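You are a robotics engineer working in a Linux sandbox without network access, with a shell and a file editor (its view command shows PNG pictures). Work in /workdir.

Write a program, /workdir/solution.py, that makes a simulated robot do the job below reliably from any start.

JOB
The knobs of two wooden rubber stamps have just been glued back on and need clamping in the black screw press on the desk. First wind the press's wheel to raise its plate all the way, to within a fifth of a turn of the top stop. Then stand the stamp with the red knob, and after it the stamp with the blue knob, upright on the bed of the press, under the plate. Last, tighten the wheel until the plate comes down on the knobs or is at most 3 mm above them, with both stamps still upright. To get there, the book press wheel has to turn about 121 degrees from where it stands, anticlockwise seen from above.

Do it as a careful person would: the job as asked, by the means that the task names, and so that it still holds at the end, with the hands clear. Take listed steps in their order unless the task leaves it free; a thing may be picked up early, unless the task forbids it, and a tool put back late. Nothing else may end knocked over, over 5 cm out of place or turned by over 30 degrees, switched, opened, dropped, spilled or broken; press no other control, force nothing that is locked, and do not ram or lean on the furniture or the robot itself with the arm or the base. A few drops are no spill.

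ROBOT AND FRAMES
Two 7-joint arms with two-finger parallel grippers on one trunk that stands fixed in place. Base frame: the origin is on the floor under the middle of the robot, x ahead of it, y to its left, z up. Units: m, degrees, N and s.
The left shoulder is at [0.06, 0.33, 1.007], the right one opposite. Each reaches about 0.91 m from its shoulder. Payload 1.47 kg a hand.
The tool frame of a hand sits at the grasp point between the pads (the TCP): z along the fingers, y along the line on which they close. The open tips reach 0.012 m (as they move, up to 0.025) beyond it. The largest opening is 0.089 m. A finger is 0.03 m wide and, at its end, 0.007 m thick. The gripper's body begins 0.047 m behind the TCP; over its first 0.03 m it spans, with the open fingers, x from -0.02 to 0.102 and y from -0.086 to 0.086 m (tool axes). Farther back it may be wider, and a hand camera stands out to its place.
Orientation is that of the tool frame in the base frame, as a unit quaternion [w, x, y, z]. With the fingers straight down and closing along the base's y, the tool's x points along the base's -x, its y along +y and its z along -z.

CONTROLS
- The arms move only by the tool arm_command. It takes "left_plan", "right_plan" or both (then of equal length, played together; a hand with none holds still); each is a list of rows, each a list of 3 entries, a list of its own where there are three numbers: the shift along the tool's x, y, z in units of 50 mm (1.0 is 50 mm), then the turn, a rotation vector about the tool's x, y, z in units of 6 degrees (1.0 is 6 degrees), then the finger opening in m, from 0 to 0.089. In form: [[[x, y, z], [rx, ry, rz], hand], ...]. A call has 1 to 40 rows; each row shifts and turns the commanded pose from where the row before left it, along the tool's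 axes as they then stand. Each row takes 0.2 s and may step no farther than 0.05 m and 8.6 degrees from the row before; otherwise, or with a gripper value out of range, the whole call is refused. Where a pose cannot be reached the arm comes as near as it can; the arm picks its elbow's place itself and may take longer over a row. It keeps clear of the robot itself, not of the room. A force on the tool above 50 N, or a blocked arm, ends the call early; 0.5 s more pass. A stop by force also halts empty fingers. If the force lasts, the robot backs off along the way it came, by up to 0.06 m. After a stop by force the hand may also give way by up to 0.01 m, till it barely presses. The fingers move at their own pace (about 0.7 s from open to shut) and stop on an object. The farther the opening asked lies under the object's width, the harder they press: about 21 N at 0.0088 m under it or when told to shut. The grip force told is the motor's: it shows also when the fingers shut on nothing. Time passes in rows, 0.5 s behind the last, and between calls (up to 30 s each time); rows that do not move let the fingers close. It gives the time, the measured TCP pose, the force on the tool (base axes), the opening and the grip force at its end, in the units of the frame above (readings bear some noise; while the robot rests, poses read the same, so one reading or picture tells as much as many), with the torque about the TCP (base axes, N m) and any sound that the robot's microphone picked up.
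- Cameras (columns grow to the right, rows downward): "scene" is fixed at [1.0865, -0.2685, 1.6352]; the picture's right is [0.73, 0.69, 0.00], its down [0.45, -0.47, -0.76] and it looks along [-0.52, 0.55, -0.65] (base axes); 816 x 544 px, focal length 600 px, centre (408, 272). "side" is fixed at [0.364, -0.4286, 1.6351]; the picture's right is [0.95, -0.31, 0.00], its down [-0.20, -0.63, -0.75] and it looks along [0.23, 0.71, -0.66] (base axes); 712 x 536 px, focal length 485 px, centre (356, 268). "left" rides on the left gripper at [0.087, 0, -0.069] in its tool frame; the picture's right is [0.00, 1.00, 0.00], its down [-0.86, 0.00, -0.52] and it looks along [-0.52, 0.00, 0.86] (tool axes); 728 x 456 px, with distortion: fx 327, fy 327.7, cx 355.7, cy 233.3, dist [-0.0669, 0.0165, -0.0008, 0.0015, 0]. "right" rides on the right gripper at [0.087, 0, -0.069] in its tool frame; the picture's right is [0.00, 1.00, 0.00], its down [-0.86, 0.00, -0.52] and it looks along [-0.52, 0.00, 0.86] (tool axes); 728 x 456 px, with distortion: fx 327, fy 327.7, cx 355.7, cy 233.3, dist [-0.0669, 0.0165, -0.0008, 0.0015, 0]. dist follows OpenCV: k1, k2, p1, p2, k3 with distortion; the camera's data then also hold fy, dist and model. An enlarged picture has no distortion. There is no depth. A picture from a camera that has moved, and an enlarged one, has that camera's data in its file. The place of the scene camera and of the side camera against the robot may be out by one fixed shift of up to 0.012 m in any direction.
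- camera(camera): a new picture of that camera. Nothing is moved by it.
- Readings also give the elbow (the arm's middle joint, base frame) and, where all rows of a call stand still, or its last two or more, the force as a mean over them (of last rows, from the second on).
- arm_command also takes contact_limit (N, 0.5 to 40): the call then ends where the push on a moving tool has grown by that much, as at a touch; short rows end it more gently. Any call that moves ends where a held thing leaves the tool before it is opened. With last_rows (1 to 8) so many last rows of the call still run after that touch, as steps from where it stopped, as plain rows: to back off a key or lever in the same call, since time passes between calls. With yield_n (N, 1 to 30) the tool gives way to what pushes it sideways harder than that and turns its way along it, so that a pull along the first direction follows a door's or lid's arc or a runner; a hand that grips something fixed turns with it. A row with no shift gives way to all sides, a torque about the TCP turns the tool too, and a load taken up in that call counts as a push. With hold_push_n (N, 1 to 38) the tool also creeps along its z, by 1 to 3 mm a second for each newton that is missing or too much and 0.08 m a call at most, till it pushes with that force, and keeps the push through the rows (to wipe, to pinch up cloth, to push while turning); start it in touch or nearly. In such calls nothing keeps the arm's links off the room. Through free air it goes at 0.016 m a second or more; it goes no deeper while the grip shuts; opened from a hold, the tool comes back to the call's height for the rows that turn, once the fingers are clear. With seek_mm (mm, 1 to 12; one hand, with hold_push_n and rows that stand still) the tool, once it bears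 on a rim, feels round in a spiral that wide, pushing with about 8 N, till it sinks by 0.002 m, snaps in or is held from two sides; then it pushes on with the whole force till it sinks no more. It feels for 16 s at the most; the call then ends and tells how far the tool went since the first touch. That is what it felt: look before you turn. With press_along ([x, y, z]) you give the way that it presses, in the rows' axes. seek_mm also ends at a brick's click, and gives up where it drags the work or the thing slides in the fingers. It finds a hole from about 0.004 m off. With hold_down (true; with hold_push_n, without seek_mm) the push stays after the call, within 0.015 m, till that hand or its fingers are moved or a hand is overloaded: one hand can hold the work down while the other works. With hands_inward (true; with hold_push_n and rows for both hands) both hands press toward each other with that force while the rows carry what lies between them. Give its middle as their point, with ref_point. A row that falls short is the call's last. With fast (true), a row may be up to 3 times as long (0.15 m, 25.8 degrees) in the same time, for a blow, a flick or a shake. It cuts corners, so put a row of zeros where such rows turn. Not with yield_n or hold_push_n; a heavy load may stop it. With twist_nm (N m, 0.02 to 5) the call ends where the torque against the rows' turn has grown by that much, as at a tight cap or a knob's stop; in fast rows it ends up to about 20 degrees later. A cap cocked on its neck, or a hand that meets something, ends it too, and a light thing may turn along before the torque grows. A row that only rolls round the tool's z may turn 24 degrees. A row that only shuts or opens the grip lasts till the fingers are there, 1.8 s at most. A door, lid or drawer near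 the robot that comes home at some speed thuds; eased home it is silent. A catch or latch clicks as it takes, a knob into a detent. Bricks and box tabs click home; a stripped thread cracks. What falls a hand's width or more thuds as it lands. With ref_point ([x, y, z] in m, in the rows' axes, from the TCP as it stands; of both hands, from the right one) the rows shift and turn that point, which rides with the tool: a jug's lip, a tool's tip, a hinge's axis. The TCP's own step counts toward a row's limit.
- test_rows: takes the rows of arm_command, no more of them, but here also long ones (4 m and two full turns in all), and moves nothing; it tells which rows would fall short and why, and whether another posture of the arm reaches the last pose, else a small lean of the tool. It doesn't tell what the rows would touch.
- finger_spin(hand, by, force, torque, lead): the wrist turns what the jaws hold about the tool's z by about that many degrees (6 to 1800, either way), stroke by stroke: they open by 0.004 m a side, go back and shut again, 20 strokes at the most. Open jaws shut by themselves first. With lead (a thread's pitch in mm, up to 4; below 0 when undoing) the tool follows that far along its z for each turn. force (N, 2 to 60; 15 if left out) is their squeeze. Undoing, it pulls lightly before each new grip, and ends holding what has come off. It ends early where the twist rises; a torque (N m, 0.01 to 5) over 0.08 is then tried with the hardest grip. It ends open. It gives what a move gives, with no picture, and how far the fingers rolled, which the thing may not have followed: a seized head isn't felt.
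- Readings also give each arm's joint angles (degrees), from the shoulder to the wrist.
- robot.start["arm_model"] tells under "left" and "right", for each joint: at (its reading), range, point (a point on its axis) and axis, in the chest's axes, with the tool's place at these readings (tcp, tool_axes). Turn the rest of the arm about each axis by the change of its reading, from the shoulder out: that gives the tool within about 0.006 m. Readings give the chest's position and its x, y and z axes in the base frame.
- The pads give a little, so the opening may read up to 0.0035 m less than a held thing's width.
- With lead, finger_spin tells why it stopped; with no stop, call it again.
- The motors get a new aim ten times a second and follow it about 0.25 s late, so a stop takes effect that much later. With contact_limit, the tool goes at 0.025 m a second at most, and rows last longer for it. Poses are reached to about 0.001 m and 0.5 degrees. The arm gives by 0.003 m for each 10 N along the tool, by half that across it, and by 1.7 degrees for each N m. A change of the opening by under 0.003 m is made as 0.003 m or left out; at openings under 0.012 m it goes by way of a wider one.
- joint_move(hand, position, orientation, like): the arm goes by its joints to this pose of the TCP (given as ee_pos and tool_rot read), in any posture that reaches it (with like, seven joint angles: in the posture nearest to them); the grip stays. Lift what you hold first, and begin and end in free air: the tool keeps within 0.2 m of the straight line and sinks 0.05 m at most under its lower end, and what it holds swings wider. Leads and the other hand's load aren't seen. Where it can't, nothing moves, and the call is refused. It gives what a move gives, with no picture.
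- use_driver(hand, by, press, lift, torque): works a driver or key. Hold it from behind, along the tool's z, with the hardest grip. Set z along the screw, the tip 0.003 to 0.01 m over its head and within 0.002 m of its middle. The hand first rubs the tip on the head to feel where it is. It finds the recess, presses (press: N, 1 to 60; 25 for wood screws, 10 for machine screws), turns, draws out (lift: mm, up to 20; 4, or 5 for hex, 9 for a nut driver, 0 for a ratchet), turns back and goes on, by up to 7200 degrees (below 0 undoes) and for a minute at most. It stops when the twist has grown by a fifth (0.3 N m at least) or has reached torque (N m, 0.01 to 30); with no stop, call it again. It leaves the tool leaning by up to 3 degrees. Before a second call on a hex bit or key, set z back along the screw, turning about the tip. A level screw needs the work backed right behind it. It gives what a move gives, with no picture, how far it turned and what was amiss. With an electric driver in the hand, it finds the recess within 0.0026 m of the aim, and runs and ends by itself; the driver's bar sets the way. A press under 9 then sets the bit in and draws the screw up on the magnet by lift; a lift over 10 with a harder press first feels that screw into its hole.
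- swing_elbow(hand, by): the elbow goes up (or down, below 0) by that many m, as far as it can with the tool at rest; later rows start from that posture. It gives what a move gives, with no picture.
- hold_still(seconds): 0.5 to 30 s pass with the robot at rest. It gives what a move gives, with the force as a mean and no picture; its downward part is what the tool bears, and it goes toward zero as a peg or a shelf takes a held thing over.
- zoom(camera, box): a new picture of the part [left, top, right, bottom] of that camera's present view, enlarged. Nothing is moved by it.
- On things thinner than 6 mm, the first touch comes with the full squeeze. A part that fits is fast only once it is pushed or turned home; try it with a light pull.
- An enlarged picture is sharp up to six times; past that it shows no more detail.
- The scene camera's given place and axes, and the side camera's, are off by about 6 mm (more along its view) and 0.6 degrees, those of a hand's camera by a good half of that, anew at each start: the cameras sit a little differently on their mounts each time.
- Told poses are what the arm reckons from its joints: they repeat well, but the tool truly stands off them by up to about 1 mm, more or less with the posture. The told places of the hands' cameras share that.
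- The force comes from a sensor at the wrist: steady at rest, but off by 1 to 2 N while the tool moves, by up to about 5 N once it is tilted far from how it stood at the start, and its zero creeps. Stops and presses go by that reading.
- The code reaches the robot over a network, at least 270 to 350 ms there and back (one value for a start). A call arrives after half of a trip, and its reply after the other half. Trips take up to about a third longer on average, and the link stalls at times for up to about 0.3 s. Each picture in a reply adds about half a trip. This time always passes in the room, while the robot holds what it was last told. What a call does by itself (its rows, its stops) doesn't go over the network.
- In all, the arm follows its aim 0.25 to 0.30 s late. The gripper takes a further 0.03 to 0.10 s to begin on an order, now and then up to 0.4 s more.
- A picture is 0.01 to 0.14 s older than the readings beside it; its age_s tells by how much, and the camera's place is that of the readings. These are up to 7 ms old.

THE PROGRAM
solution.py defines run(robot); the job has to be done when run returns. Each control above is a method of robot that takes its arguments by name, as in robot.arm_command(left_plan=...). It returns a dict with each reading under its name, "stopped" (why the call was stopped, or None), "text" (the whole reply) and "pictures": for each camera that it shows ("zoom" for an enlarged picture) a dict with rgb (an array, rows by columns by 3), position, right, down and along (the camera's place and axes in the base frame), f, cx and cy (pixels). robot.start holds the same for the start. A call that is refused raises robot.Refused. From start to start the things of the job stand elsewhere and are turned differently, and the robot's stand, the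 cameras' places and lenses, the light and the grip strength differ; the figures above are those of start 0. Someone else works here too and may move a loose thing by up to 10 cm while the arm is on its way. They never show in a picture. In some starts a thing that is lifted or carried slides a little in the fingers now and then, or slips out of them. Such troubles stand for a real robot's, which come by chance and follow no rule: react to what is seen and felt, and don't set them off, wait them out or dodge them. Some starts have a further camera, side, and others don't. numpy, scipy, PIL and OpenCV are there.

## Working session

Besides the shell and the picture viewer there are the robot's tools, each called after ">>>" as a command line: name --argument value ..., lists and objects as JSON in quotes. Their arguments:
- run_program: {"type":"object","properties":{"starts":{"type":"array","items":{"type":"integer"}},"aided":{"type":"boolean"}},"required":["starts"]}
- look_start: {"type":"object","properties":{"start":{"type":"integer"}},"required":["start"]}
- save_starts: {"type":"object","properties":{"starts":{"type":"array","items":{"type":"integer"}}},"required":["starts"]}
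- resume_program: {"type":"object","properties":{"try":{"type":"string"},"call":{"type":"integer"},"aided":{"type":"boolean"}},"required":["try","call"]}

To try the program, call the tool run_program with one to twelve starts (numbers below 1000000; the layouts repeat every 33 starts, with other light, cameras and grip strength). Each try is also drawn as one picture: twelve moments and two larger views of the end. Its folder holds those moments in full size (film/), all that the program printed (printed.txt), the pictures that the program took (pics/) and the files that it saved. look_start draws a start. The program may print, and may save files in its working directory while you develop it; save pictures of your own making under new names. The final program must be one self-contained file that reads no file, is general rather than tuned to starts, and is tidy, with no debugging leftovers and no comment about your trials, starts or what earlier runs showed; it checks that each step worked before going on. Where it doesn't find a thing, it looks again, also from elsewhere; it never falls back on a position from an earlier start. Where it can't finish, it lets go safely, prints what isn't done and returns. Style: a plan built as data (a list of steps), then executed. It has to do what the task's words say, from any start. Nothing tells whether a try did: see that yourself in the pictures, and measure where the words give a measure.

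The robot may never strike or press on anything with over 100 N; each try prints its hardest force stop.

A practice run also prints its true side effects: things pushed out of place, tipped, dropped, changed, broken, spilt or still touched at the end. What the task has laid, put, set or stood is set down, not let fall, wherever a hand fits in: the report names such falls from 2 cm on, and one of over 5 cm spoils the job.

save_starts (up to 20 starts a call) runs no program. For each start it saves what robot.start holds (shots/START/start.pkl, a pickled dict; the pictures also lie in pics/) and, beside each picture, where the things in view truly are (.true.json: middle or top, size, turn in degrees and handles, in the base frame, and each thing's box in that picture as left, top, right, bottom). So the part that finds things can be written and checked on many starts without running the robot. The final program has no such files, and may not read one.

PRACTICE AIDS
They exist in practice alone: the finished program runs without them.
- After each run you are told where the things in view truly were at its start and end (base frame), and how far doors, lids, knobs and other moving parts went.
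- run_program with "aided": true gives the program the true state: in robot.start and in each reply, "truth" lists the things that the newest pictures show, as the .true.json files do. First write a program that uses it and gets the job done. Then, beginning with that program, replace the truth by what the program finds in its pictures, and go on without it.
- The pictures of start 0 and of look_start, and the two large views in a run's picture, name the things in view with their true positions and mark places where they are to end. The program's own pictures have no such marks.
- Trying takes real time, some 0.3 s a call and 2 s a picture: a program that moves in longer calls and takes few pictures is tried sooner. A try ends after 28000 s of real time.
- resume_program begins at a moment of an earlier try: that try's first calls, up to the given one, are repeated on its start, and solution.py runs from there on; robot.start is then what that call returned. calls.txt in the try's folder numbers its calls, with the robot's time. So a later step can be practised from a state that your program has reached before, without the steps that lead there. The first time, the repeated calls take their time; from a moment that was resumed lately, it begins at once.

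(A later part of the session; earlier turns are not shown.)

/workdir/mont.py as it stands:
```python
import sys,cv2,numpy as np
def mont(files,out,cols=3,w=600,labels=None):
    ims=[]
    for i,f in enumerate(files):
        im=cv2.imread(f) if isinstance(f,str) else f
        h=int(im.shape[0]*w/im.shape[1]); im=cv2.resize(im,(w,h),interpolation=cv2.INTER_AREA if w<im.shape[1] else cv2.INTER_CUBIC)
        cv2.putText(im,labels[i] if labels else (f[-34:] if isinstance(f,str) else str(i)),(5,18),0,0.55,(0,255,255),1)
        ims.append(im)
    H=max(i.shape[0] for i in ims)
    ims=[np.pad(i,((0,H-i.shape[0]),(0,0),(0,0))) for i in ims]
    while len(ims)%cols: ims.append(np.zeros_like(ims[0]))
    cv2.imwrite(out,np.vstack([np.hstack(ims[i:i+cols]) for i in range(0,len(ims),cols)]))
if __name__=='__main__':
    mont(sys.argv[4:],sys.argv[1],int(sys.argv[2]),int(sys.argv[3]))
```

View /workdir/view/a.png

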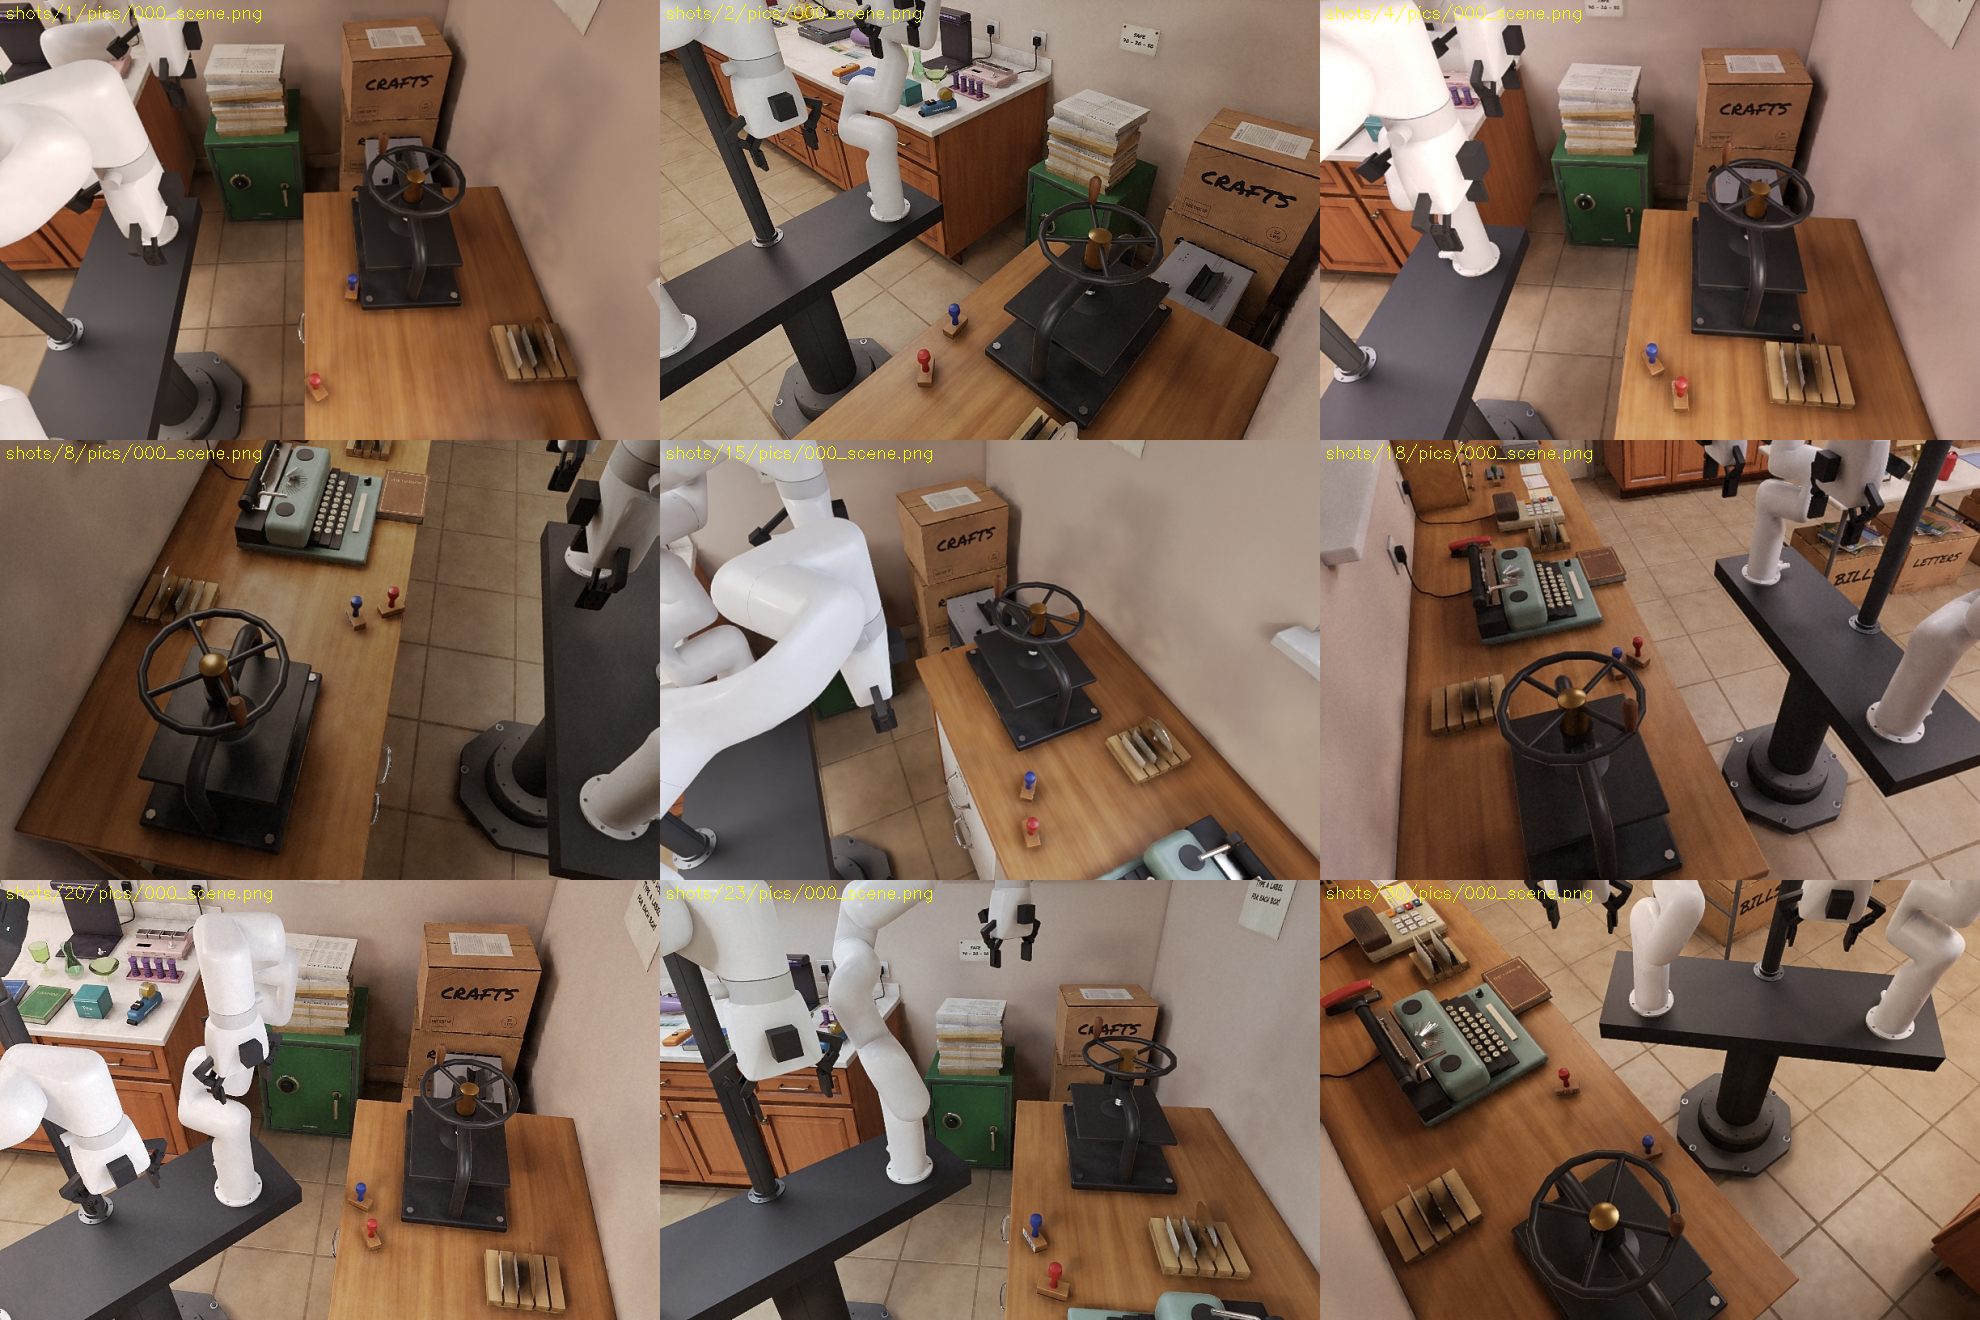

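View /workdir/view/b.png

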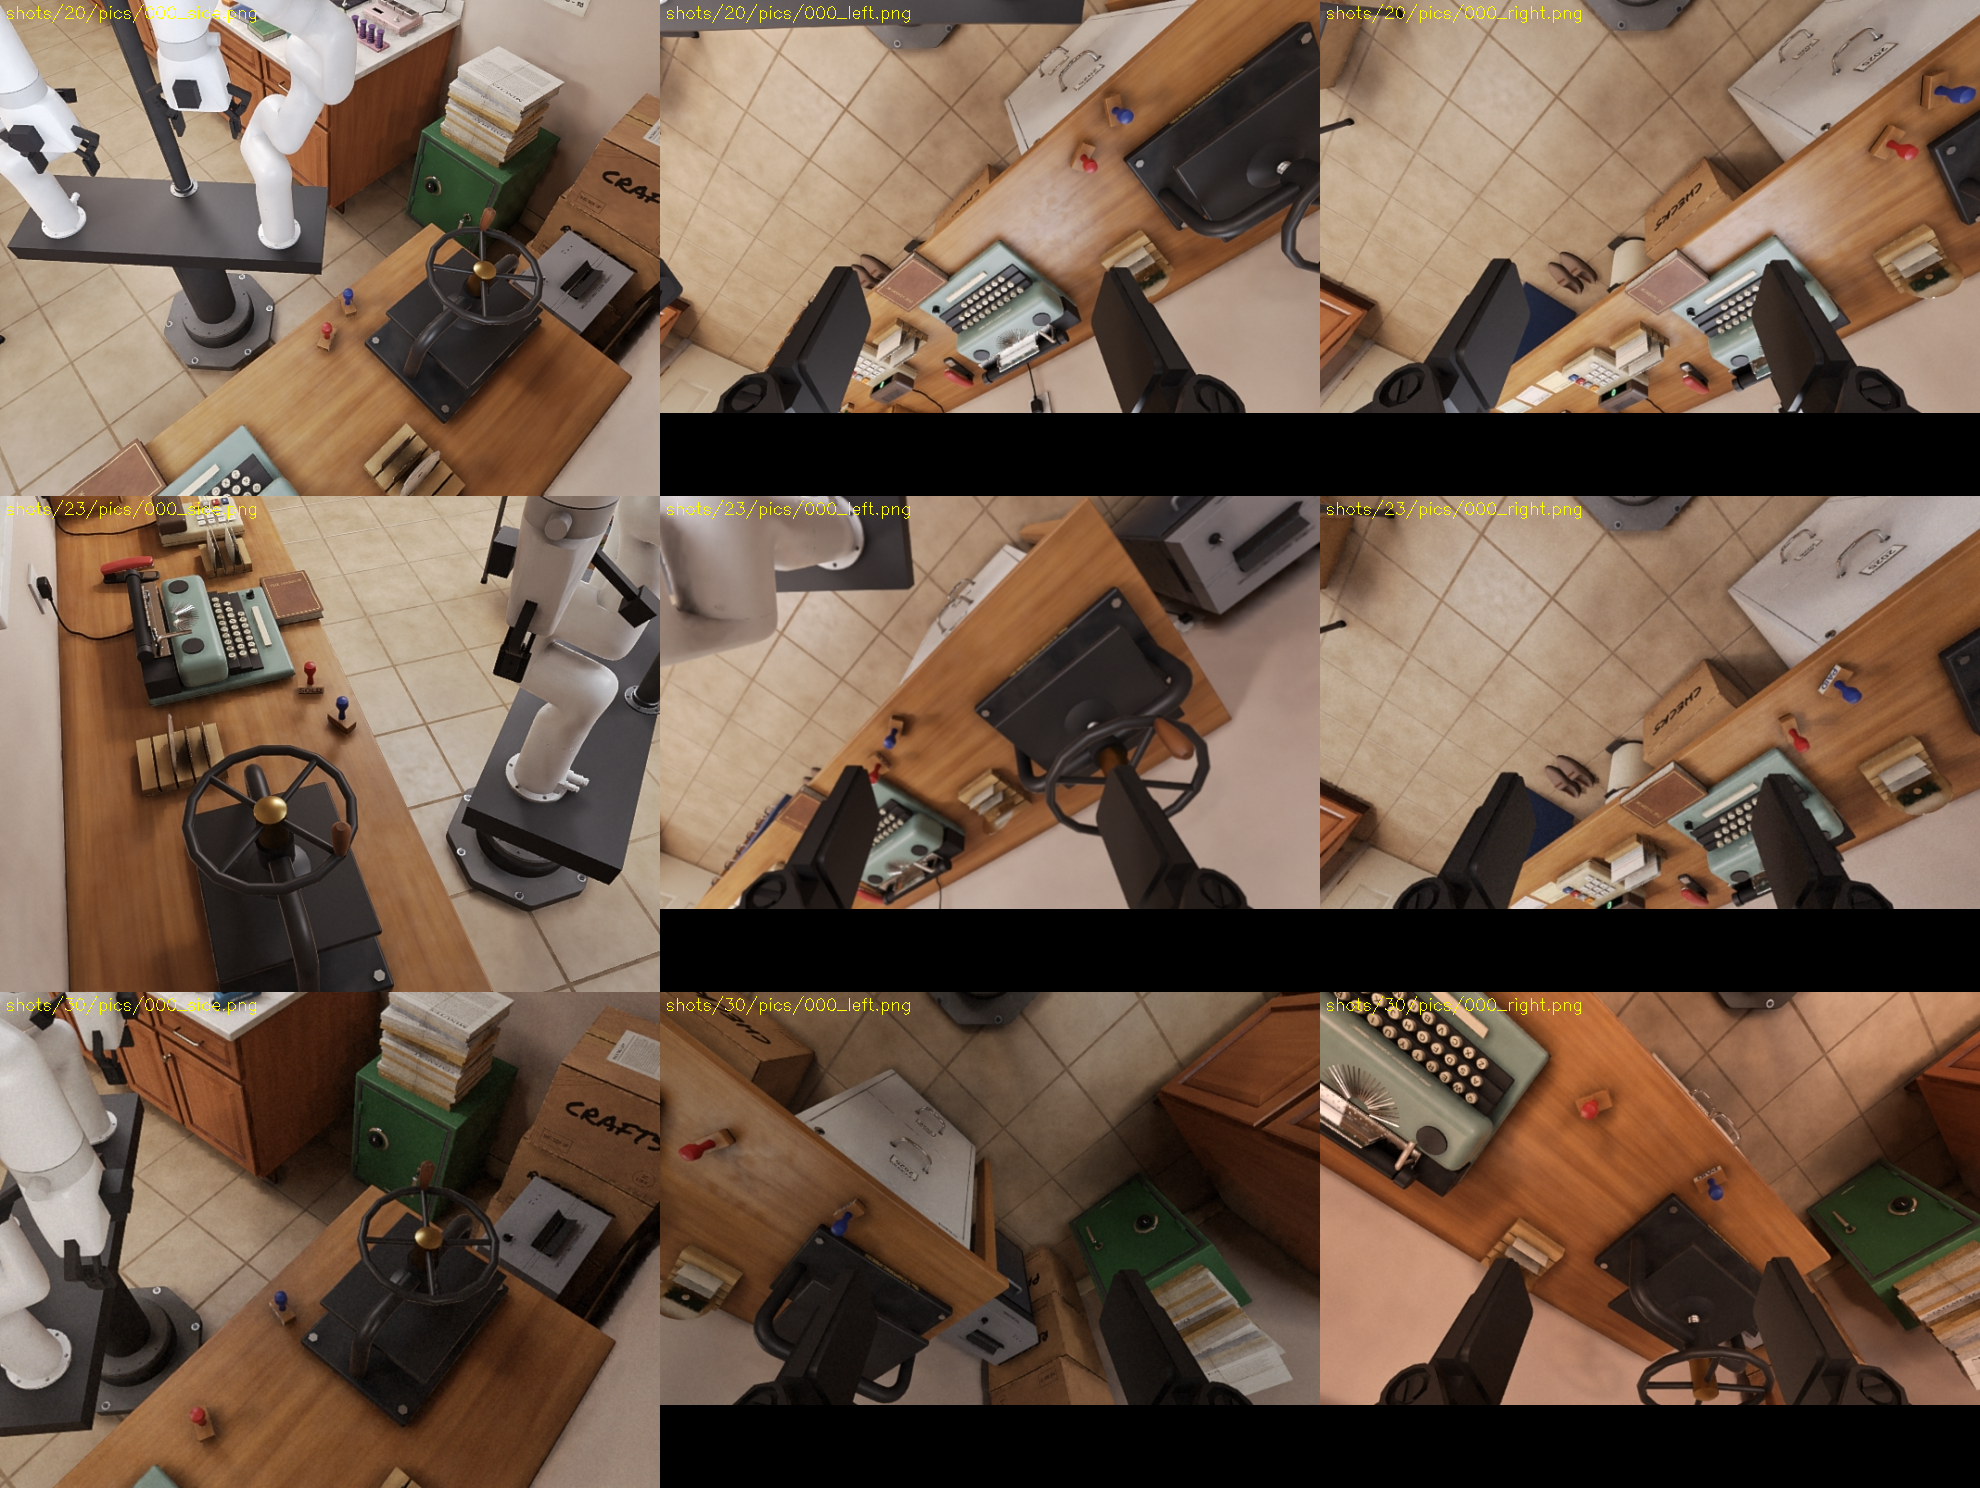

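```bash
cd /workdir; cat > kin.py <<'E'
import numpy as np, pickle
from scipy.spatial.transform import Rotation as Rot
class Arm:
    def __init__(s,start,hand):
        m=start['arm_model'][hand]; s.at=np.array(m['at']); s.rng=np.array(m['range'])
        s.o=np.array(start['chest position']); s.A=np.array(start['chest axes']).T
        s.P=np.array(m['point'])@s.A.T+s.o; s.W=np.array(m['axis'])@s.A.T
        s.W/=np.linalg.norm(s.W,axis=1)[:,None]
        s.tcp=s.A@np.array(m['tcp'])+s.o; s.R=Rot.from_matrix(s.A@np.array(m['tool_axes']).T).as_matrix()
    def fk(s,q):
        R=np.eye(3); t=np.zeros(3); P=[];W=[]
        for i in range(7):
            p=R@s.P[i]+t; w=R@s.W[i]; P.append(p); W.append(w)
            Q=Rot.from_rotvec(w*np.radians(q[i]-s.at[i])).as_matrix()
            R=Q@R; t=Q@(t-p)+p
        return R@s.tcp+t,R@s.R,np.array(P),np.array(W)
    def ik(s,p,R,q0,n=100):
        q=np.array(q0,float)
        for _ in range(n):
            x,Rx,P,W=s.fk(q)
            e=np.r_[p-x,0.3*Rot.from_matrix(R@Rx.T).as_rotvec()]
            if np.linalg.norm(e)<1e-4: break
            J=np.vstack([np.cross(W,x-P).T,0.3*W.T])
            dq=J.T@np.linalg.solve(J@J.T+1e-3*np.eye(6),e)
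            dq*=min(1,0.3/np.abs(dq).max())
            q=np.clip(q+np.degrees(dq),s.rng[:,0]+2,s.rng[:,1]-2)
        return q,np.linalg.norm(e)
def tool(az,dip):
    """fingers point along azimuth az, dipping by dip degrees; camera on top"""
    a,d=np.radians([az,dip])
    z=np.array([np.cos(a)*np.cos(d),np.sin(a)*np.cos(d),-np.sin(d)])
    x=np.array([np.cos(a)*np.sin(d),np.sin(a)*np.sin(d),np.cos(d)])
    return np.c_[x,np.cross(z,x),z]
if __name__=='__main__':
    st=pickle.load(open('shots/0/start.pkl','rb'))
    np.set_printoptions(precision=3,suppress=True,linewidth=150)
    for h in('left','right'):
        a=Arm(st,h); x,R,P,W=a.fk(np.zeros(7)); print(h,x,R,P,W,sep='\n')
    a=Arm(st,'left')
    for p,az,dip in [((.7,.36,.83),0,0),((.7,.36,.83),0,15),((.7,.36,.83),0,30),((.894,.36,1.096),0,30),((.894,.36,1.096),0,45),((.894,.36,1.096),0,15),((.686,.36,1.096),0,15),((.53,.1,.82),0,15),((.53,.1,.82),-30,15),((.53,-.2,.82),-45,15)]:
        best=[]
        for k in range(12):
            q,e=a.ik(np.array(p),tool(az,dip),np.random.uniform(a.rng[:,0],a.rng[:,1])*.6)
            if e<1e-3: best.append(q)
        print(p,az,dip,len(best)); 
        for q in best[:4]: print('    ',q.round(),a.fk(q)[2][3])
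E
python3 kin.py
```

```text
left
[-0.041  0.33   1.889]
[[-1.  0.  0.]
 [-0. -1.  0.]
 [ 0.  0.  1.]]
[[ 0.06   0.33   1.007]
 [ 0.06   0.33   1.007]
 [ 0.06   0.33   1.3  ]
 [ 0.112  0.33   1.3  ]
 [ 0.035  0.33   1.642]
 [ 0.035  0.33   1.642]
 [-0.041  0.33   1.739]]
[[ 0.  0. -1.]
 [-0.  1.  0.]
 [-0. -0. -1.]
 [-0.  1. -0.]
 [-0. -0. -1.]
 [-0.  1. -0.]
 [-0. -0. -1.]]
right
[-0.041 -0.33   1.889]
[[-1.  0. -0.]
 [-0. -1.  0.]
 [-0.  0.  1.]]
[[ 0.06  -0.33   1.007]
 [ 0.06  -0.33   1.007]
 [ 0.06  -0.33   1.3  ]
 [ 0.112 -0.33   1.3  ]
 [ 0.035 -0.33   1.642]
 [ 0.035 -0.33   1.642]
 [-0.041 -0.33   1.739]]
[[ 0.  0.  1.]
 [-0.  1.  0.]
 [ 0.  0.  1.]
 [-0.  1.  0.]
 [ 0. -0.  1.]
 [-0.  1.  0.]
 [-0.  0.  1.]]
(0.7, 0.36, 0.83) 0 0 6
     [-142.  -85.  128.  113.   19.  -79.   52.] [0.317 0.181 1.001]
     [-43.  46.  37. 125. 165.  68. 160.] [0.257 0.47  1.181]
     [-65. 116.  75. 120. -30. -58. -91.] [0.216 0.541 0.866]
     [ 34.  80. -47. 112.  17. -81.  46.] [0.325 0.196 1.02 ]
(0.7, 0.36, 0.83) 0 15 2
     [ 24.  59. -35. 121.  -4. -69.  31.] [0.321 0.245 1.121]
     [ 26.  60. -37. 121.  -4. -69.  33.] [0.321 0.239 1.117]
(0.7, 0.36, 0.83) 0 30 10
     [-134.  -77.  107.  118.  -28.  -63.   81.] [0.297 0.158 1.058]
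     [-15.  40.  13. 126.  -0. -45. -10.] [0.284 0.379 1.197]
     [ -71.   71.   71.  117. -153.   36.   92.] [0.197 0.582 1.088]
     [ 26.  48. -40. 123. -21. -50.  38.] [0.295 0.251 1.172]
(0.894, 0.36, 1.096) 0 30 8
     [  0.  42.  -3.  67.  14.  12. -12.] [0.294 0.331 1.191]
     [-24.  47.  35.  64. -48.  18.  25.] [0.295 0.404 1.174]
     [-17.  44.  21.  66. -29.  13.  15.] [0.293 0.38  1.184]
     [ 21.  48. -39.  62.  61.  22. -37.] [0.301 0.271 1.171]
(0.894, 0.36, 1.096) 0 45 7
     [-1. 52. -4. 40.  6. 44. -5.] [0.322 0.338 1.148]
     [ 17.  68. -85.  35.  88.  62. -21.] [0.337 0.299 1.111]
     [-166.  -60.  127.   36.   56.   52.  -18.] [0.33  0.306 1.128]
     [-18.  58.  47.  37. -46.  50.  11.] [0.326 0.376 1.132]
(0.894, 0.36, 1.096) 0 15 8
     [ -7.  46.  -5.  63. -67. -12.  67.] [0.305 0.365 1.172]
     [ 136.  -74.  -95.   67. -126.   28.   55.] [0.301 0.487 1.085]
     [-145.  -61.  114.   65.  121.   23.  -72.] [0.305 0.218 1.132]
     [ -7.  44.   5.  75. -10. -14.   5.] [0.299 0.354 1.183]
(0.686, 0.36, 1.096) 0 15 5
     [-11.   7.   5. 132. -10. -34.   6.] [0.144 0.342 1.292]
     [ -89.   36.   92.  117. -142.   19.  109.] [0.115 0.499 1.246]
     [-29.   7.  25. 132.  -6. -34.   1.] [0.143 0.351 1.292]
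     [  -9.    2.    7.  112.  168.    9. -169.] [0.122 0.333 1.298]
(0.53, 0.1, 0.82) 0 15 11
     [-51.  98.  68. 148. 173.  98.  96.] [0.278 0.522 0.945]
     [  -1.   27.   40.  144. -140.   74.  157.] [0.231 0.3   1.249]
     [ -49. -114.  115.  130.  145.   15.  -22.] [-0.072  0.103  0.868]
     [ 65.  51. -17. 137.  49. -69.  14.] [0.185 0.102 1.152]
(0.53, 0.1, 0.82) -30 15 7
     [ -56. -104.  114.  146. -170.   56.  -81.] [-0.055  0.072  0.914]
     [ 63.  62. -41. 142.  -0. -88.  37.] [0.216 0.099 1.111]
     [-96. -89. 117. 142.   6. -86.  73.] [0.135 0.043 0.99 ]
     [-40.  88.  63. 146. -11. -75. -76.] [0.315 0.483 0.994]
(0.53, -0.2, 0.82) -45 15 6
     [ 10.  82.  61. 103.   3. -62. -64.] [0.341 0.233 1.02 ]
     [ 69.  62. -25. 105.   6. -57.  21.] [0.181 0.076 1.103]
     [ 12.  80.  58. 103.   4. -62. -60.] [0.338 0.227 1.03 ]
     [ 54.  59.  -5. 105.   6. -58.   2.] [0.225 0.107 1.115]
```

>>> look_start --start 30

```text
time_s: 0.0
left_ee_pos: [0.3202, -0.0012, 1.2056]
left_tool_rot: [0.0, 0.0, 1.0, 0.0]
left_force: [0.0, 0.0, 0.0]
left_torque: [0.0, 0.0, 0.0]
left_grip_width: 0.0888
left_gripper_force: 0.1
left_joint angles: [46.5, -4.9, 4.9, 82.5, 0.4, 102.4, -128.5]
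left_elbow: [0.0751, 0.307, 1.303]
right_ee_pos: [0.3713, -0.4062, 1.2417]
right_tool_rot: [0.0, 0.0, 1.0, 0.0]
right_force: [0.0, 0.0, 0.0]
right_torque: [0.0, 0.0, 0.0]
right_grip_width: 0.0888
right_gripper_force: 0.2
right_joint angles: [-67.8, -27.0, 33.0, 89.8, 15.5, 112.6, 148.3]
right_elbow: [0.051, -0.233, 1.2881]
chest position: [0.0002, 0.0001, 1.0069]
chest axes: [[1.0, 0.0, 0.0], [0.0, 1.0, 0.0], [0.0, 0.0, 1.0]]
pictures: runs/003_start30/pics/000_scene.png, runs/003_start30/pics/000_right.png, runs/003_start30/pics/000_left.png, runs/003_start30/pics/000_side.png
```

```bash
cd /workdir; cat > lib0.py <<'E'
import numpy as np, pickle, cv2
from scipy.spatial.transform import Rotation as Rot
np.set_printoptions(precision=4,suppress=True,linewidth=170)
def tool(az,dip):
    a,d=np.radians([az,dip])
    z=np.array([np.cos(a)*np.cos(d),np.sin(a)*np.cos(d),-np.sin(d)])
    x=np.array([np.cos(a)*np.sin(d),np.sin(a)*np.sin(d),np.cos(d)])
    return np.c_[x,np.cross(z,x),z]
def q2R(q): return Rot.from_quat([q[1],q[2],q[3],q[0]]).as_matrix()
def R2q(R):
    x,y,z,w=Rot.from_matrix(R).as_quat(); return [float(w),float(x),float(y),float(z)]
class H:
    def __init__(s,robot,side):
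        s.r=robot; s.side=side; s.last=robot.start; s.open=s.last[side+'_grip_width']; s.sync()
    def sync(s):
        s.p=np.array(s.last[s.side+'_ee_pos']); s.R=q2R(s.last[s.side+'_tool_rot'])
    def rows(s,poses,opening,step=.04,turn=7):
        out=[]; p,R=s.p,s.R
        for P,Q in poses:
            rv=Rot.from_matrix(R.T@Q).as_rotvec()
            n=max(1,int(np.ceil(max(np.linalg.norm(P-p)/step,np.degrees(np.linalg.norm(rv))/turn))))
            d=(P-p)/n
            for i in range(n):
                out.append([(R.T@d/.05).tolist(),(np.degrees(rv)/n/6).tolist(),float(opening)])
                R=R@Rot.from_rotvec(rv/n).as_matrix()
            p=P
        return out
    def go(s,poses,opening=None,step=.04,turn=7,**kw):
        if opening is not None: s.open=opening
        poses=[(np.array(p,float),R) for p,R in poses]
        rows=s.rows(poses,min(s.open,.089),step,turn)
        for i in range(0,len(rows),40):
            s.last=s.r.arm_command(**{s.side+'_plan':rows[i:i+40]},**kw)
            if s.last['stopped']: break
        s.sync(); s.show(poses[-1]); return s.last
    def show(s,goal=None):
        l=s.last; k=s.side
        e='' if goal is None else 'err %s %.2f'%((s.p-goal[0])*1000,np.degrees(Rot.from_matrix(s.R.T@goal[1]).magnitude()))
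        print(l['time_s'],k,s.p,e,'F',l[k+'_force'],'T',l[k+'_torque'],'w',l[k+'_grip_width'],l[k+'_gripper_force'],'q',l[k+'_joint angles'],'stop',l['stopped'])
    def jm(s,p,R,like=None):
        kw={} if like is None else {'like':[float(x) for x in like]}
        s.last=s.r.joint_move(hand=s.side,position=[float(x) for x in p],orientation=R2q(R),**kw); s.sync(); s.show((np.array(p),R)); return s.last
E
cat lib0.py > solution.py; cat >> solution.py <<'E'
def run(robot):
    print(robot.start['truth'])
    z=robot.zoom(camera='scene',box=[400,190,700,544]); print(z['text'])
    z=robot.zoom(camera='scene',box=[500,190,620,300])
    z=robot.zoom(camera='scene',box=[360,385,430,455])
    z=robot.zoom(camera='side',box=[340,150,520,370])
    L=H(robot,'left')
    L.jm([.42,.36,1.15],tool(0,10),like=[0,-30,0,130,0,-60,0]); print(L.last['text'])
    robot.camera(camera='left')
    r=L.go([([.55,.36,1.10],tool(0,0))]); print(r['text']); print(list(r['pictures']), list(r))
    robot.camera(camera='left')
    L.go([([.55,.36,0.95],tool(0,0))]); robot.camera(camera='left')
    L.go([([.55,.36,0.86],tool(0,0))]); robot.camera(camera='left')
    L.go([([.60,.36,0.86],tool(0,0))]); robot.camera(camera='left')
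    L.go([([.58,.50,0.88],tool(-20,0))]); robot.camera(camera='left')
    L.go([([.55,.25,0.90],tool(10,10))]); robot.camera(camera='left')
    L.go([([.55,.36,1.2],tool(0,20)),([.70,.36,1.2],tool(0,30))]); robot.camera(camera='left')
    L.go([([.80,.36,1.22],tool(0,35))]); robot.camera(camera='left')
E
```

```text
(no output)
```

>>> run_program --starts '[0]' --aided true

```text
start 0: the program ran to its end; ended at 27 s after 22 calls; force stops 0; side effects: none; picture: runs/004_start0/film.png
truly, at the start (base frame, m): book press wheel middle [0.786, 0.365, 1.046], turned to 140.5 degrees (shut 0.0, open 1425.0); sold stamp middle [0.59, -0.075, 0.8], turned 127.0 degrees; paid stamp middle [0.63, 0.17, 0.8], turned -64.0 degrees
truly, at the end (base frame, m): book press wheel middle [0.786, 0.365, 1.046], turned to 140.7 degrees (shut 0.0, open 1425.0); sold stamp middle [0.59, -0.075, 0.8], turned 127.0 degrees; paid stamp middle [0.63, 0.17, 0.8], turned -64.0 degrees; book press platen middle [0.79, 0.36, 0.884], slid to 0.0098 (shut 0.0, open 0.099)
truly, parts that move: book press wheel turns from 0 (shut) to 1425 (open) degrees: 140.5 at the start, 140.5 to 140.7 on the way, 140.7 at the end; book press platen slides from 0 (shut) to 99 (open) mm: 9.8 at the start, 9.8 to 9.8 on the way, 9.8 at the end; top low filing cabinet drawer slides from 0 (shut) to 465 (open) mm: 0 at the start, 0 to 0 on the way, 0 at the end
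w 0.089 0.0 q [66.1, -14.1, -69.1, 159.7, -2.8, -63.8, -11.8] stop None
time_s: 7.5
left_ee_pos: [0.55, 0.3605, 1.1005]
left_tool_rot: [0.002, 0.708, 0.0, 0.706]
left_force: [0.0, 0.4, -0.3]
left_torque: [-0.03, -0.05, -0.07]
left_grip_width: 0.089
left_gripper_force: 0.0
left_joint angles: [66.1, -14.1, -69.1, 159.7, -2.8, -63.8, -11.8]
left_elbow: [0.083, 0.3991, 1.296]
right_ee_pos: [0.3189, -0.027, 1.2058]
right_tool_rot: [0.0, 0.0, 1.0, 0.0]
right_force: [-0.5, 0.1, -0.5]
right_torque: [0.0, -0.09, -0.01]
right_grip_width: 0.089
right_gripper_force: 0.0
right_joint angles: [43.9, -9.4, 4.8, 87.3, 0.8, 102.1, -131.3]
right_elbow: [0.059, -0.3238, 1.305]
left joints allow a turn about the tool's z of: [170.0, -300.0]
chest position: [-0.0002, 0.0001, 1.007]
chest axes: [[1.0, 0.0, 0.0], [0.0, 1.0, -0.0001], [0.0, 0.0001, 1.0]]
[] ['stopped', 'text', 'time_s', 'left_ee_pos', 'left_tool_rot', 'left_force', 'left_torque', 'left_grip_width', 'left_gripper_force', 'left_joint angles', 'left_elbow', 'right_ee_pos', 'right_tool_rot', 'right_force', 'right_torque', 'right_grip_width', 'right_gripper_force', 'right_joint angles', 'right_elbow', "left joints allow a turn about the tool's z of", 'chest position', 'chest axes', 'truth', 'pictures']
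11.6 left [0.5498 0.3596 0.9505] err [-0.2 -0.4  0.5] 0.16 F [0.0, 0.3, -0.1] T [-0.03, -0.02, -0.07] w 0.089 0.0 q [102.9, -87.7, -105.3, 157.3, -14.7, -80.9, -82.1] stop None
13.5 left [0.5509 0.3597 0.8601] err [ 0.9 -0.3  0.1] 0.16 F [0.1, 0.2, -0.3] T [-0.03, -0.04, -0.05] w 0.089 0.0 q [105.1, -96.3, -122.6, 149.4, -33.7, -79.5, -79.7] stop None
16.0 left [0.599  0.3598 0.8592] err [-1.  -0.2 -0.8] 0.41 F [0.1, 0.3, 0.2] T [-0.03, 0.04, -0.07] w 0.089 0.0 q [109.5, -97.7, -117.9, 140.8, -29.9, -75.1, -78.2] stop None
18.1 left [0.5802 0.4993 0.8804] err [ 0.2 -0.7  0.4] 0.14 F [-0.2, 0.3, 0.0] T [-0.05, -0.02, -0.08] w 0.089 0.0 q [64.0, -110.4, -113.3, 133.3, -67.0, -2.8, -53.7] stop None
20.9 left [0.5557 0.2924 0.8955] err [ 5.7 42.4 -4.5] 5.72 F [0.1, 0.2, 0.2] T [-0.04, 0.02, -0.05] w 0.089 0.1 q [119.5, -115.5, -97.9, 149.4, -12.5, -94.5, -107.4] stop None
22.4 left [0.5552 0.2972 0.9143] err [-144.8  -62.8 -285.7] 21.50 F [0.0, 0.3, 0.0] T [-0.03, -0.01, -0.06] w 0.089 0.1 q [118.9, -115.7, -93.4, 150.9, -8.2, -94.5, -109.8] stop None
26.6 left [0.7692 0.3525 1.1793] err [-30.8  -7.5 -40.7] 3.64 F [0.1, 0.4, -0.1] T [-0.05, 0.0, -0.06] w 0.089 0.1 q [164.7, -55.9, -86.0, 28.3, 86.5, -65.5, -162.2] stop None
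```

```bash
cd /workdir; ls runs/004_start0 runs/004_start0/*; cat runs/004_start0/calls.txt; head -c 5000 runs/004_start0/printed.txt
```

```text
runs/004_start0/calls.txt
runs/004_start0/film.png
runs/004_start0/printed.txt
runs/004_start0/solution.py

runs/004_start0:
calls.txt
film
film.png
pics
printed.txt
solution.py

runs/004_start0/film:
00_0s.png
01_0s.png
02_5s.png
03_5s.png
04_12s.png
05_12s.png
06_18s.png
07_18s.png
08_27s.png
09_27s.png
10_27s.png
11_27s.png

runs/004_start0/pics:
000_left.json
000_left.png
000_right.json
000_right.png
000_scene.json
000_scene.png
000_side.json
000_side.png
001_zoom.json
001_zoom.png
002_zoom.json
002_zoom.png
003_zoom.json
003_zoom.png
004_zoom.json
004_zoom.png
007_left.json
007_left.png
009_left.json
009_left.png
012_left.json
012_left.png
014_left.json
014_left.png
016_left.json
016_left.png
019_left.json
019_left.png
021_left.json
021_left.png
023_left.json
023_left.png
026_left.json
026_left.png
1 0.2 s zoom
2 0.7 s zoom
3 1.2 s zoom
4 1.7 s zoom
5 5.4 s joint_move
6 5.7 s camera
7 7.5 s arm_command
8 7.8 s camera
9 11.6 s arm_command
10 11.9 s camera
11 13.5 s arm_command
12 13.8 s camera
13 16.0 s arm_command
14 16.3 s camera
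15 18.1 s arm_command
16 18.4 s camera
17 20.9 s arm_command
18 21.2 s camera
19 22.4 s arm_command
20 22.7 s camera
21 26.6 s arm_command
22 26.9 s camera
[{'name': 'book press wheel', 'centre': [0.786, 0.365, 1.046], 'handles': [[0.72, 0.445, 1.096]], 'moves': 'turns', 'axis': [0.0, 0.0, -1.0], 'pivot': [0.79, 0.36, 1.051], 'now': 140.5, 'shut_open': [0.0, 1425.0]}, {'name': 'sold stamp', 'centre': [0.59, -0.075, 0.8], 'size': [0.06, 0.03, 0.08], 'yaw': 127.0, 'tilt': 0, 'foot_top_z': [0.76, 0.84]}, {'name': 'paid stamp', 'centre': [0.63, 0.17, 0.8], 'size': [0.06, 0.03, 0.08], 'yaw': -64.0, 'tilt': 0, 'foot_top_z': [0.76, 0.84]}]
1.54 times; it has an f, cx and cy of its own
5.4 left [0.4197 0.36   1.1493] err [-0.3  0.  -0.7] 0.22 F [0.1, 0.1, 0.2] T [-0.03, 0.02, -0.04] w 0.089 0.0 q [11.2, -63.4, 0.5, 174.0, 47.2, -15.4, -43.8] stop None
time_s: 5.4
left_ee_pos: [0.4197, 0.36, 1.1493]
left_tool_rot: [-0.001, 0.765, 0.0, 0.644]
left_force: [0.1, 0.1, 0.2]
left_torque: [-0.03, 0.02, -0.04]
left_grip_width: 0.089
left_gripper_force: 0.0
left_joint angles: [11.2, -63.4, 0.5, 174.0, 47.2, -15.4, -43.8]
left_elbow: [-0.174, 0.3758, 1.185]
right_ee_pos: [0.3191, -0.0273, 1.2056]
right_tool_rot: [0.0, 0.0, 1.0, 0.0]
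right_force: [0.1, 0.2, -0.3]
right_torque: [-0.03, 0.01, 0.01]
right_grip_width: 0.089
right_gripper_force: 0.2
right_joint angles: [43.9, -9.4, 4.7, 87.2, 0.8, 102.1, -131.3]
right_elbow: [0.06, -0.3239, 1.3049]
chest position: [-0.0002, 0.0, 1.007]
chest axes: [[1.0, 0.0, 0.0], [0.0, 1.0, 0.0], [0.0, 0.0, 1.0]]
7.5 left [0.55   0.3605 1.1005] err [0.  0.5 0.5] 0.28 F [0.0, 0.4, -0.3] T [-0.03, -0.05, -0.07] w 0.089 0.0 q [66.1, -14.1, -69.1, 159.7, -2.8, -63.8, -11.8] stop None
time_s: 7.5
left_ee_pos: [0.55, 0.3605, 1.1005]
left_tool_rot: [0.002, 0.708, 0.0, 0.706]
left_force: [0.0, 0.4, -0.3]
left_torque: [-0.03, -0.05, -0.07]
left_grip_width: 0.089
left_gripper_force: 0.0
left_joint angles: [66.1, -14.1, -69.1, 159.7, -2.8, -63.8, -11.8]
left_elbow: [0.083, 0.3991, 1.296]
right_ee_pos: [0.3189, -0.027, 1.2058]
right_tool_rot: [0.0, 0.0, 1.0, 0.0]
right_force: [-0.5, 0.1, -0.5]
right_torque: [0.0, -0.09, -0.01]
right_grip_width: 0.089
right_gripper_force: 0.0
right_joint angles: [43.9, -9.4, 4.8, 87.3, 0.8, 102.1, -131.3]
right_elbow: [0.059, -0.3238, 1.305]
left joints allow a turn about the tool's z of: [170.0, -300.0]
chest position: [-0.0002, 0.0001, 1.007]
chest axes: [[1.0, 0.0, 0.0], [0.0, 1.0, -0.0001], [0.0, 0.0001, 1.0]]
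[] ['stopped', 'text', 'time_s', 'left_ee_pos', 'left_tool_rot', 'left_force', 'left_torque', 'left_grip_width', 'left_gripper_force', 'left_joint angles', 'left_elbow', 'right_ee_pos', 'right_tool_rot', 'right_force', 'right_torque', 'right_grip_width', 'right_gripper_force', 'right_joint angles', 'right_elbow', "left joints allow a turn about the tool's z of", 'chest position', 'chest axes', 'truth', 'pictures']
11.6 left [0.5498 0.3596 0.9505] err [-0.2 -0.4  0.5] 0.16 F [0.0, 0.3, -0.1] T [-0.03, -0.02, -0.07] w 0.089 0.0 q [102.9, -87.7, -105.3, 157.3, -14.7, -80.9, -82.1] stop None
13.5 left [0.5509 0.3597 0.8601] err [ 0.9 -0.3  0.1] 0.16 F [0.1, 0.2, -0.3] T [-0.03, -0.04, -0.05] w 0.089 0.0 q [105.1, -96.3, -122.6, 149.4, -33.7, -79.5, -79.7] stop None
16.0 left [0.599  0.3598 0.8592] err [-1.  -0.2 -0.8] 0.41 F [0.1, 0.3, 0.2] T [-0.03, 0.04, -0.07] w 0.089 0.0 q [109.5, -97.7, -117.9, 140.8, -29.9, -75.1, -78.2] stop None
18.1 left [0.5802 0.4993 0.8804] err [ 0.2 -0.7  0.4] 0.14 F [-0.2, 0.3, 0.0] T [-0.05, -0.02, -0.08] w 0.089 0.0 q [64.0, -110.4, -113.3, 133.3, -67.0, -2.8, -53.7] stop None
20.9 left [0.5557 0.2924 0.8955] err [ 5.7 42.4 -4.5] 5.72 F [0.1, 0.2, 0.2] T [-0.04, 0.02, -0.05] w 0.089 0.1 q [119.5, -115.5, -97.9, 149.4, -12.5, -94.5, -107.4] stop None
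22.4 left [0.5552 0.2972 0.9143] err [-144.8  -62.8 -285.7] 21.50 F [0.0, 0.3, 0.0] T [-0.03, -0.01, -0.06] w 0.089 0.1 q [118.9, -115.7, -93.4, 150.9, -8.2, -94.5, -109.8] stop None
26.6 left [0.7692 0.3525 1.1793] err [-30.8  -7.5 -40.7] 3.64 F [0.1, 0.4, -0.1] T [-0.05, 0.0, -0.06] w 0.089 0.1 q [164.7, -55.9, -86.0, 28.3, 86.5, -65.5, -162.2] stop None
```

View /workdir/runs/004_start0/film.png

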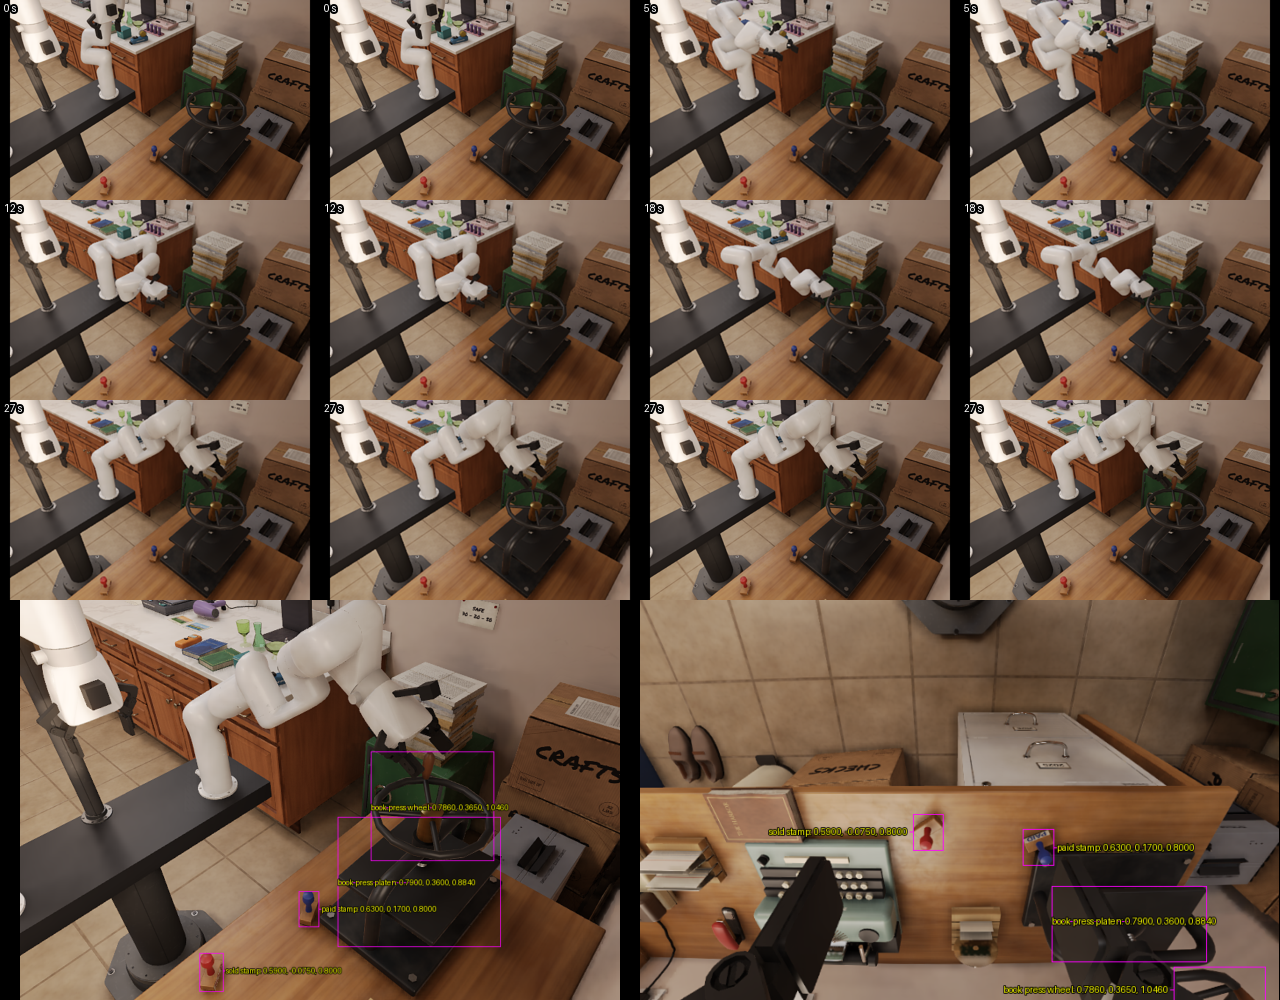

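```bash
cd /workdir; P=runs/004_start0/pics; python3 mont.py view/a.png 3 660 $P/0{07,09,12,14,16,19,21,26}_left.png; python3 mont.py view/b.png 4 480 $P/00{1,2,3,4}_zoom.png; python3 -c "
import cv2,glob
for f in sorted(glob.glob('$P/*zoom.png')): print(cv2.imread(f).shape, open(f[:-3]+'json').read())"
```

```text
(544, 816, 3) {"position": [1.0865, -0.2685, 1.6352], "right": [0.7253, 0.6884, 0.0], "down": [0.4505, -0.4746, -0.7562], "along": [-0.5206, 0.5485, -0.6544], "f": 922.6, "cx": 189.8, "cy": 126.0, "age_s": 0.052}
(544, 816, 3) {"position": [1.0865, -0.2685, 1.6352], "right": [0.7253, 0.6884, 0.0], "down": [0.4505, -0.4746, -0.7562], "along": [-0.5206, 0.5485, -0.6544], "f": 2969.2, "cx": -343.7, "cy": 405.5, "age_s": 0.034}
(544, 816, 3) {"position": [1.0865, -0.2685, 1.6352], "right": [0.7253, 0.6884, 0.0], "down": [0.4505, -0.4746, -0.7562], "along": [-0.5206, 0.5485, -0.6544], "f": 4665.9, "cx": 509.0, "cy": -878.2, "age_s": 0.04}
(536, 712, 3) {"position": [0.364, -0.4286, 1.6351], "right": [0.9508, -0.3098, 0.0], "down": [-0.2045, -0.6277, -0.7511], "along": [0.2327, 0.7141, -0.6602], "f": 1182.6, "cx": 175.7, "cy": 287.5, "age_s": 0.035}
```

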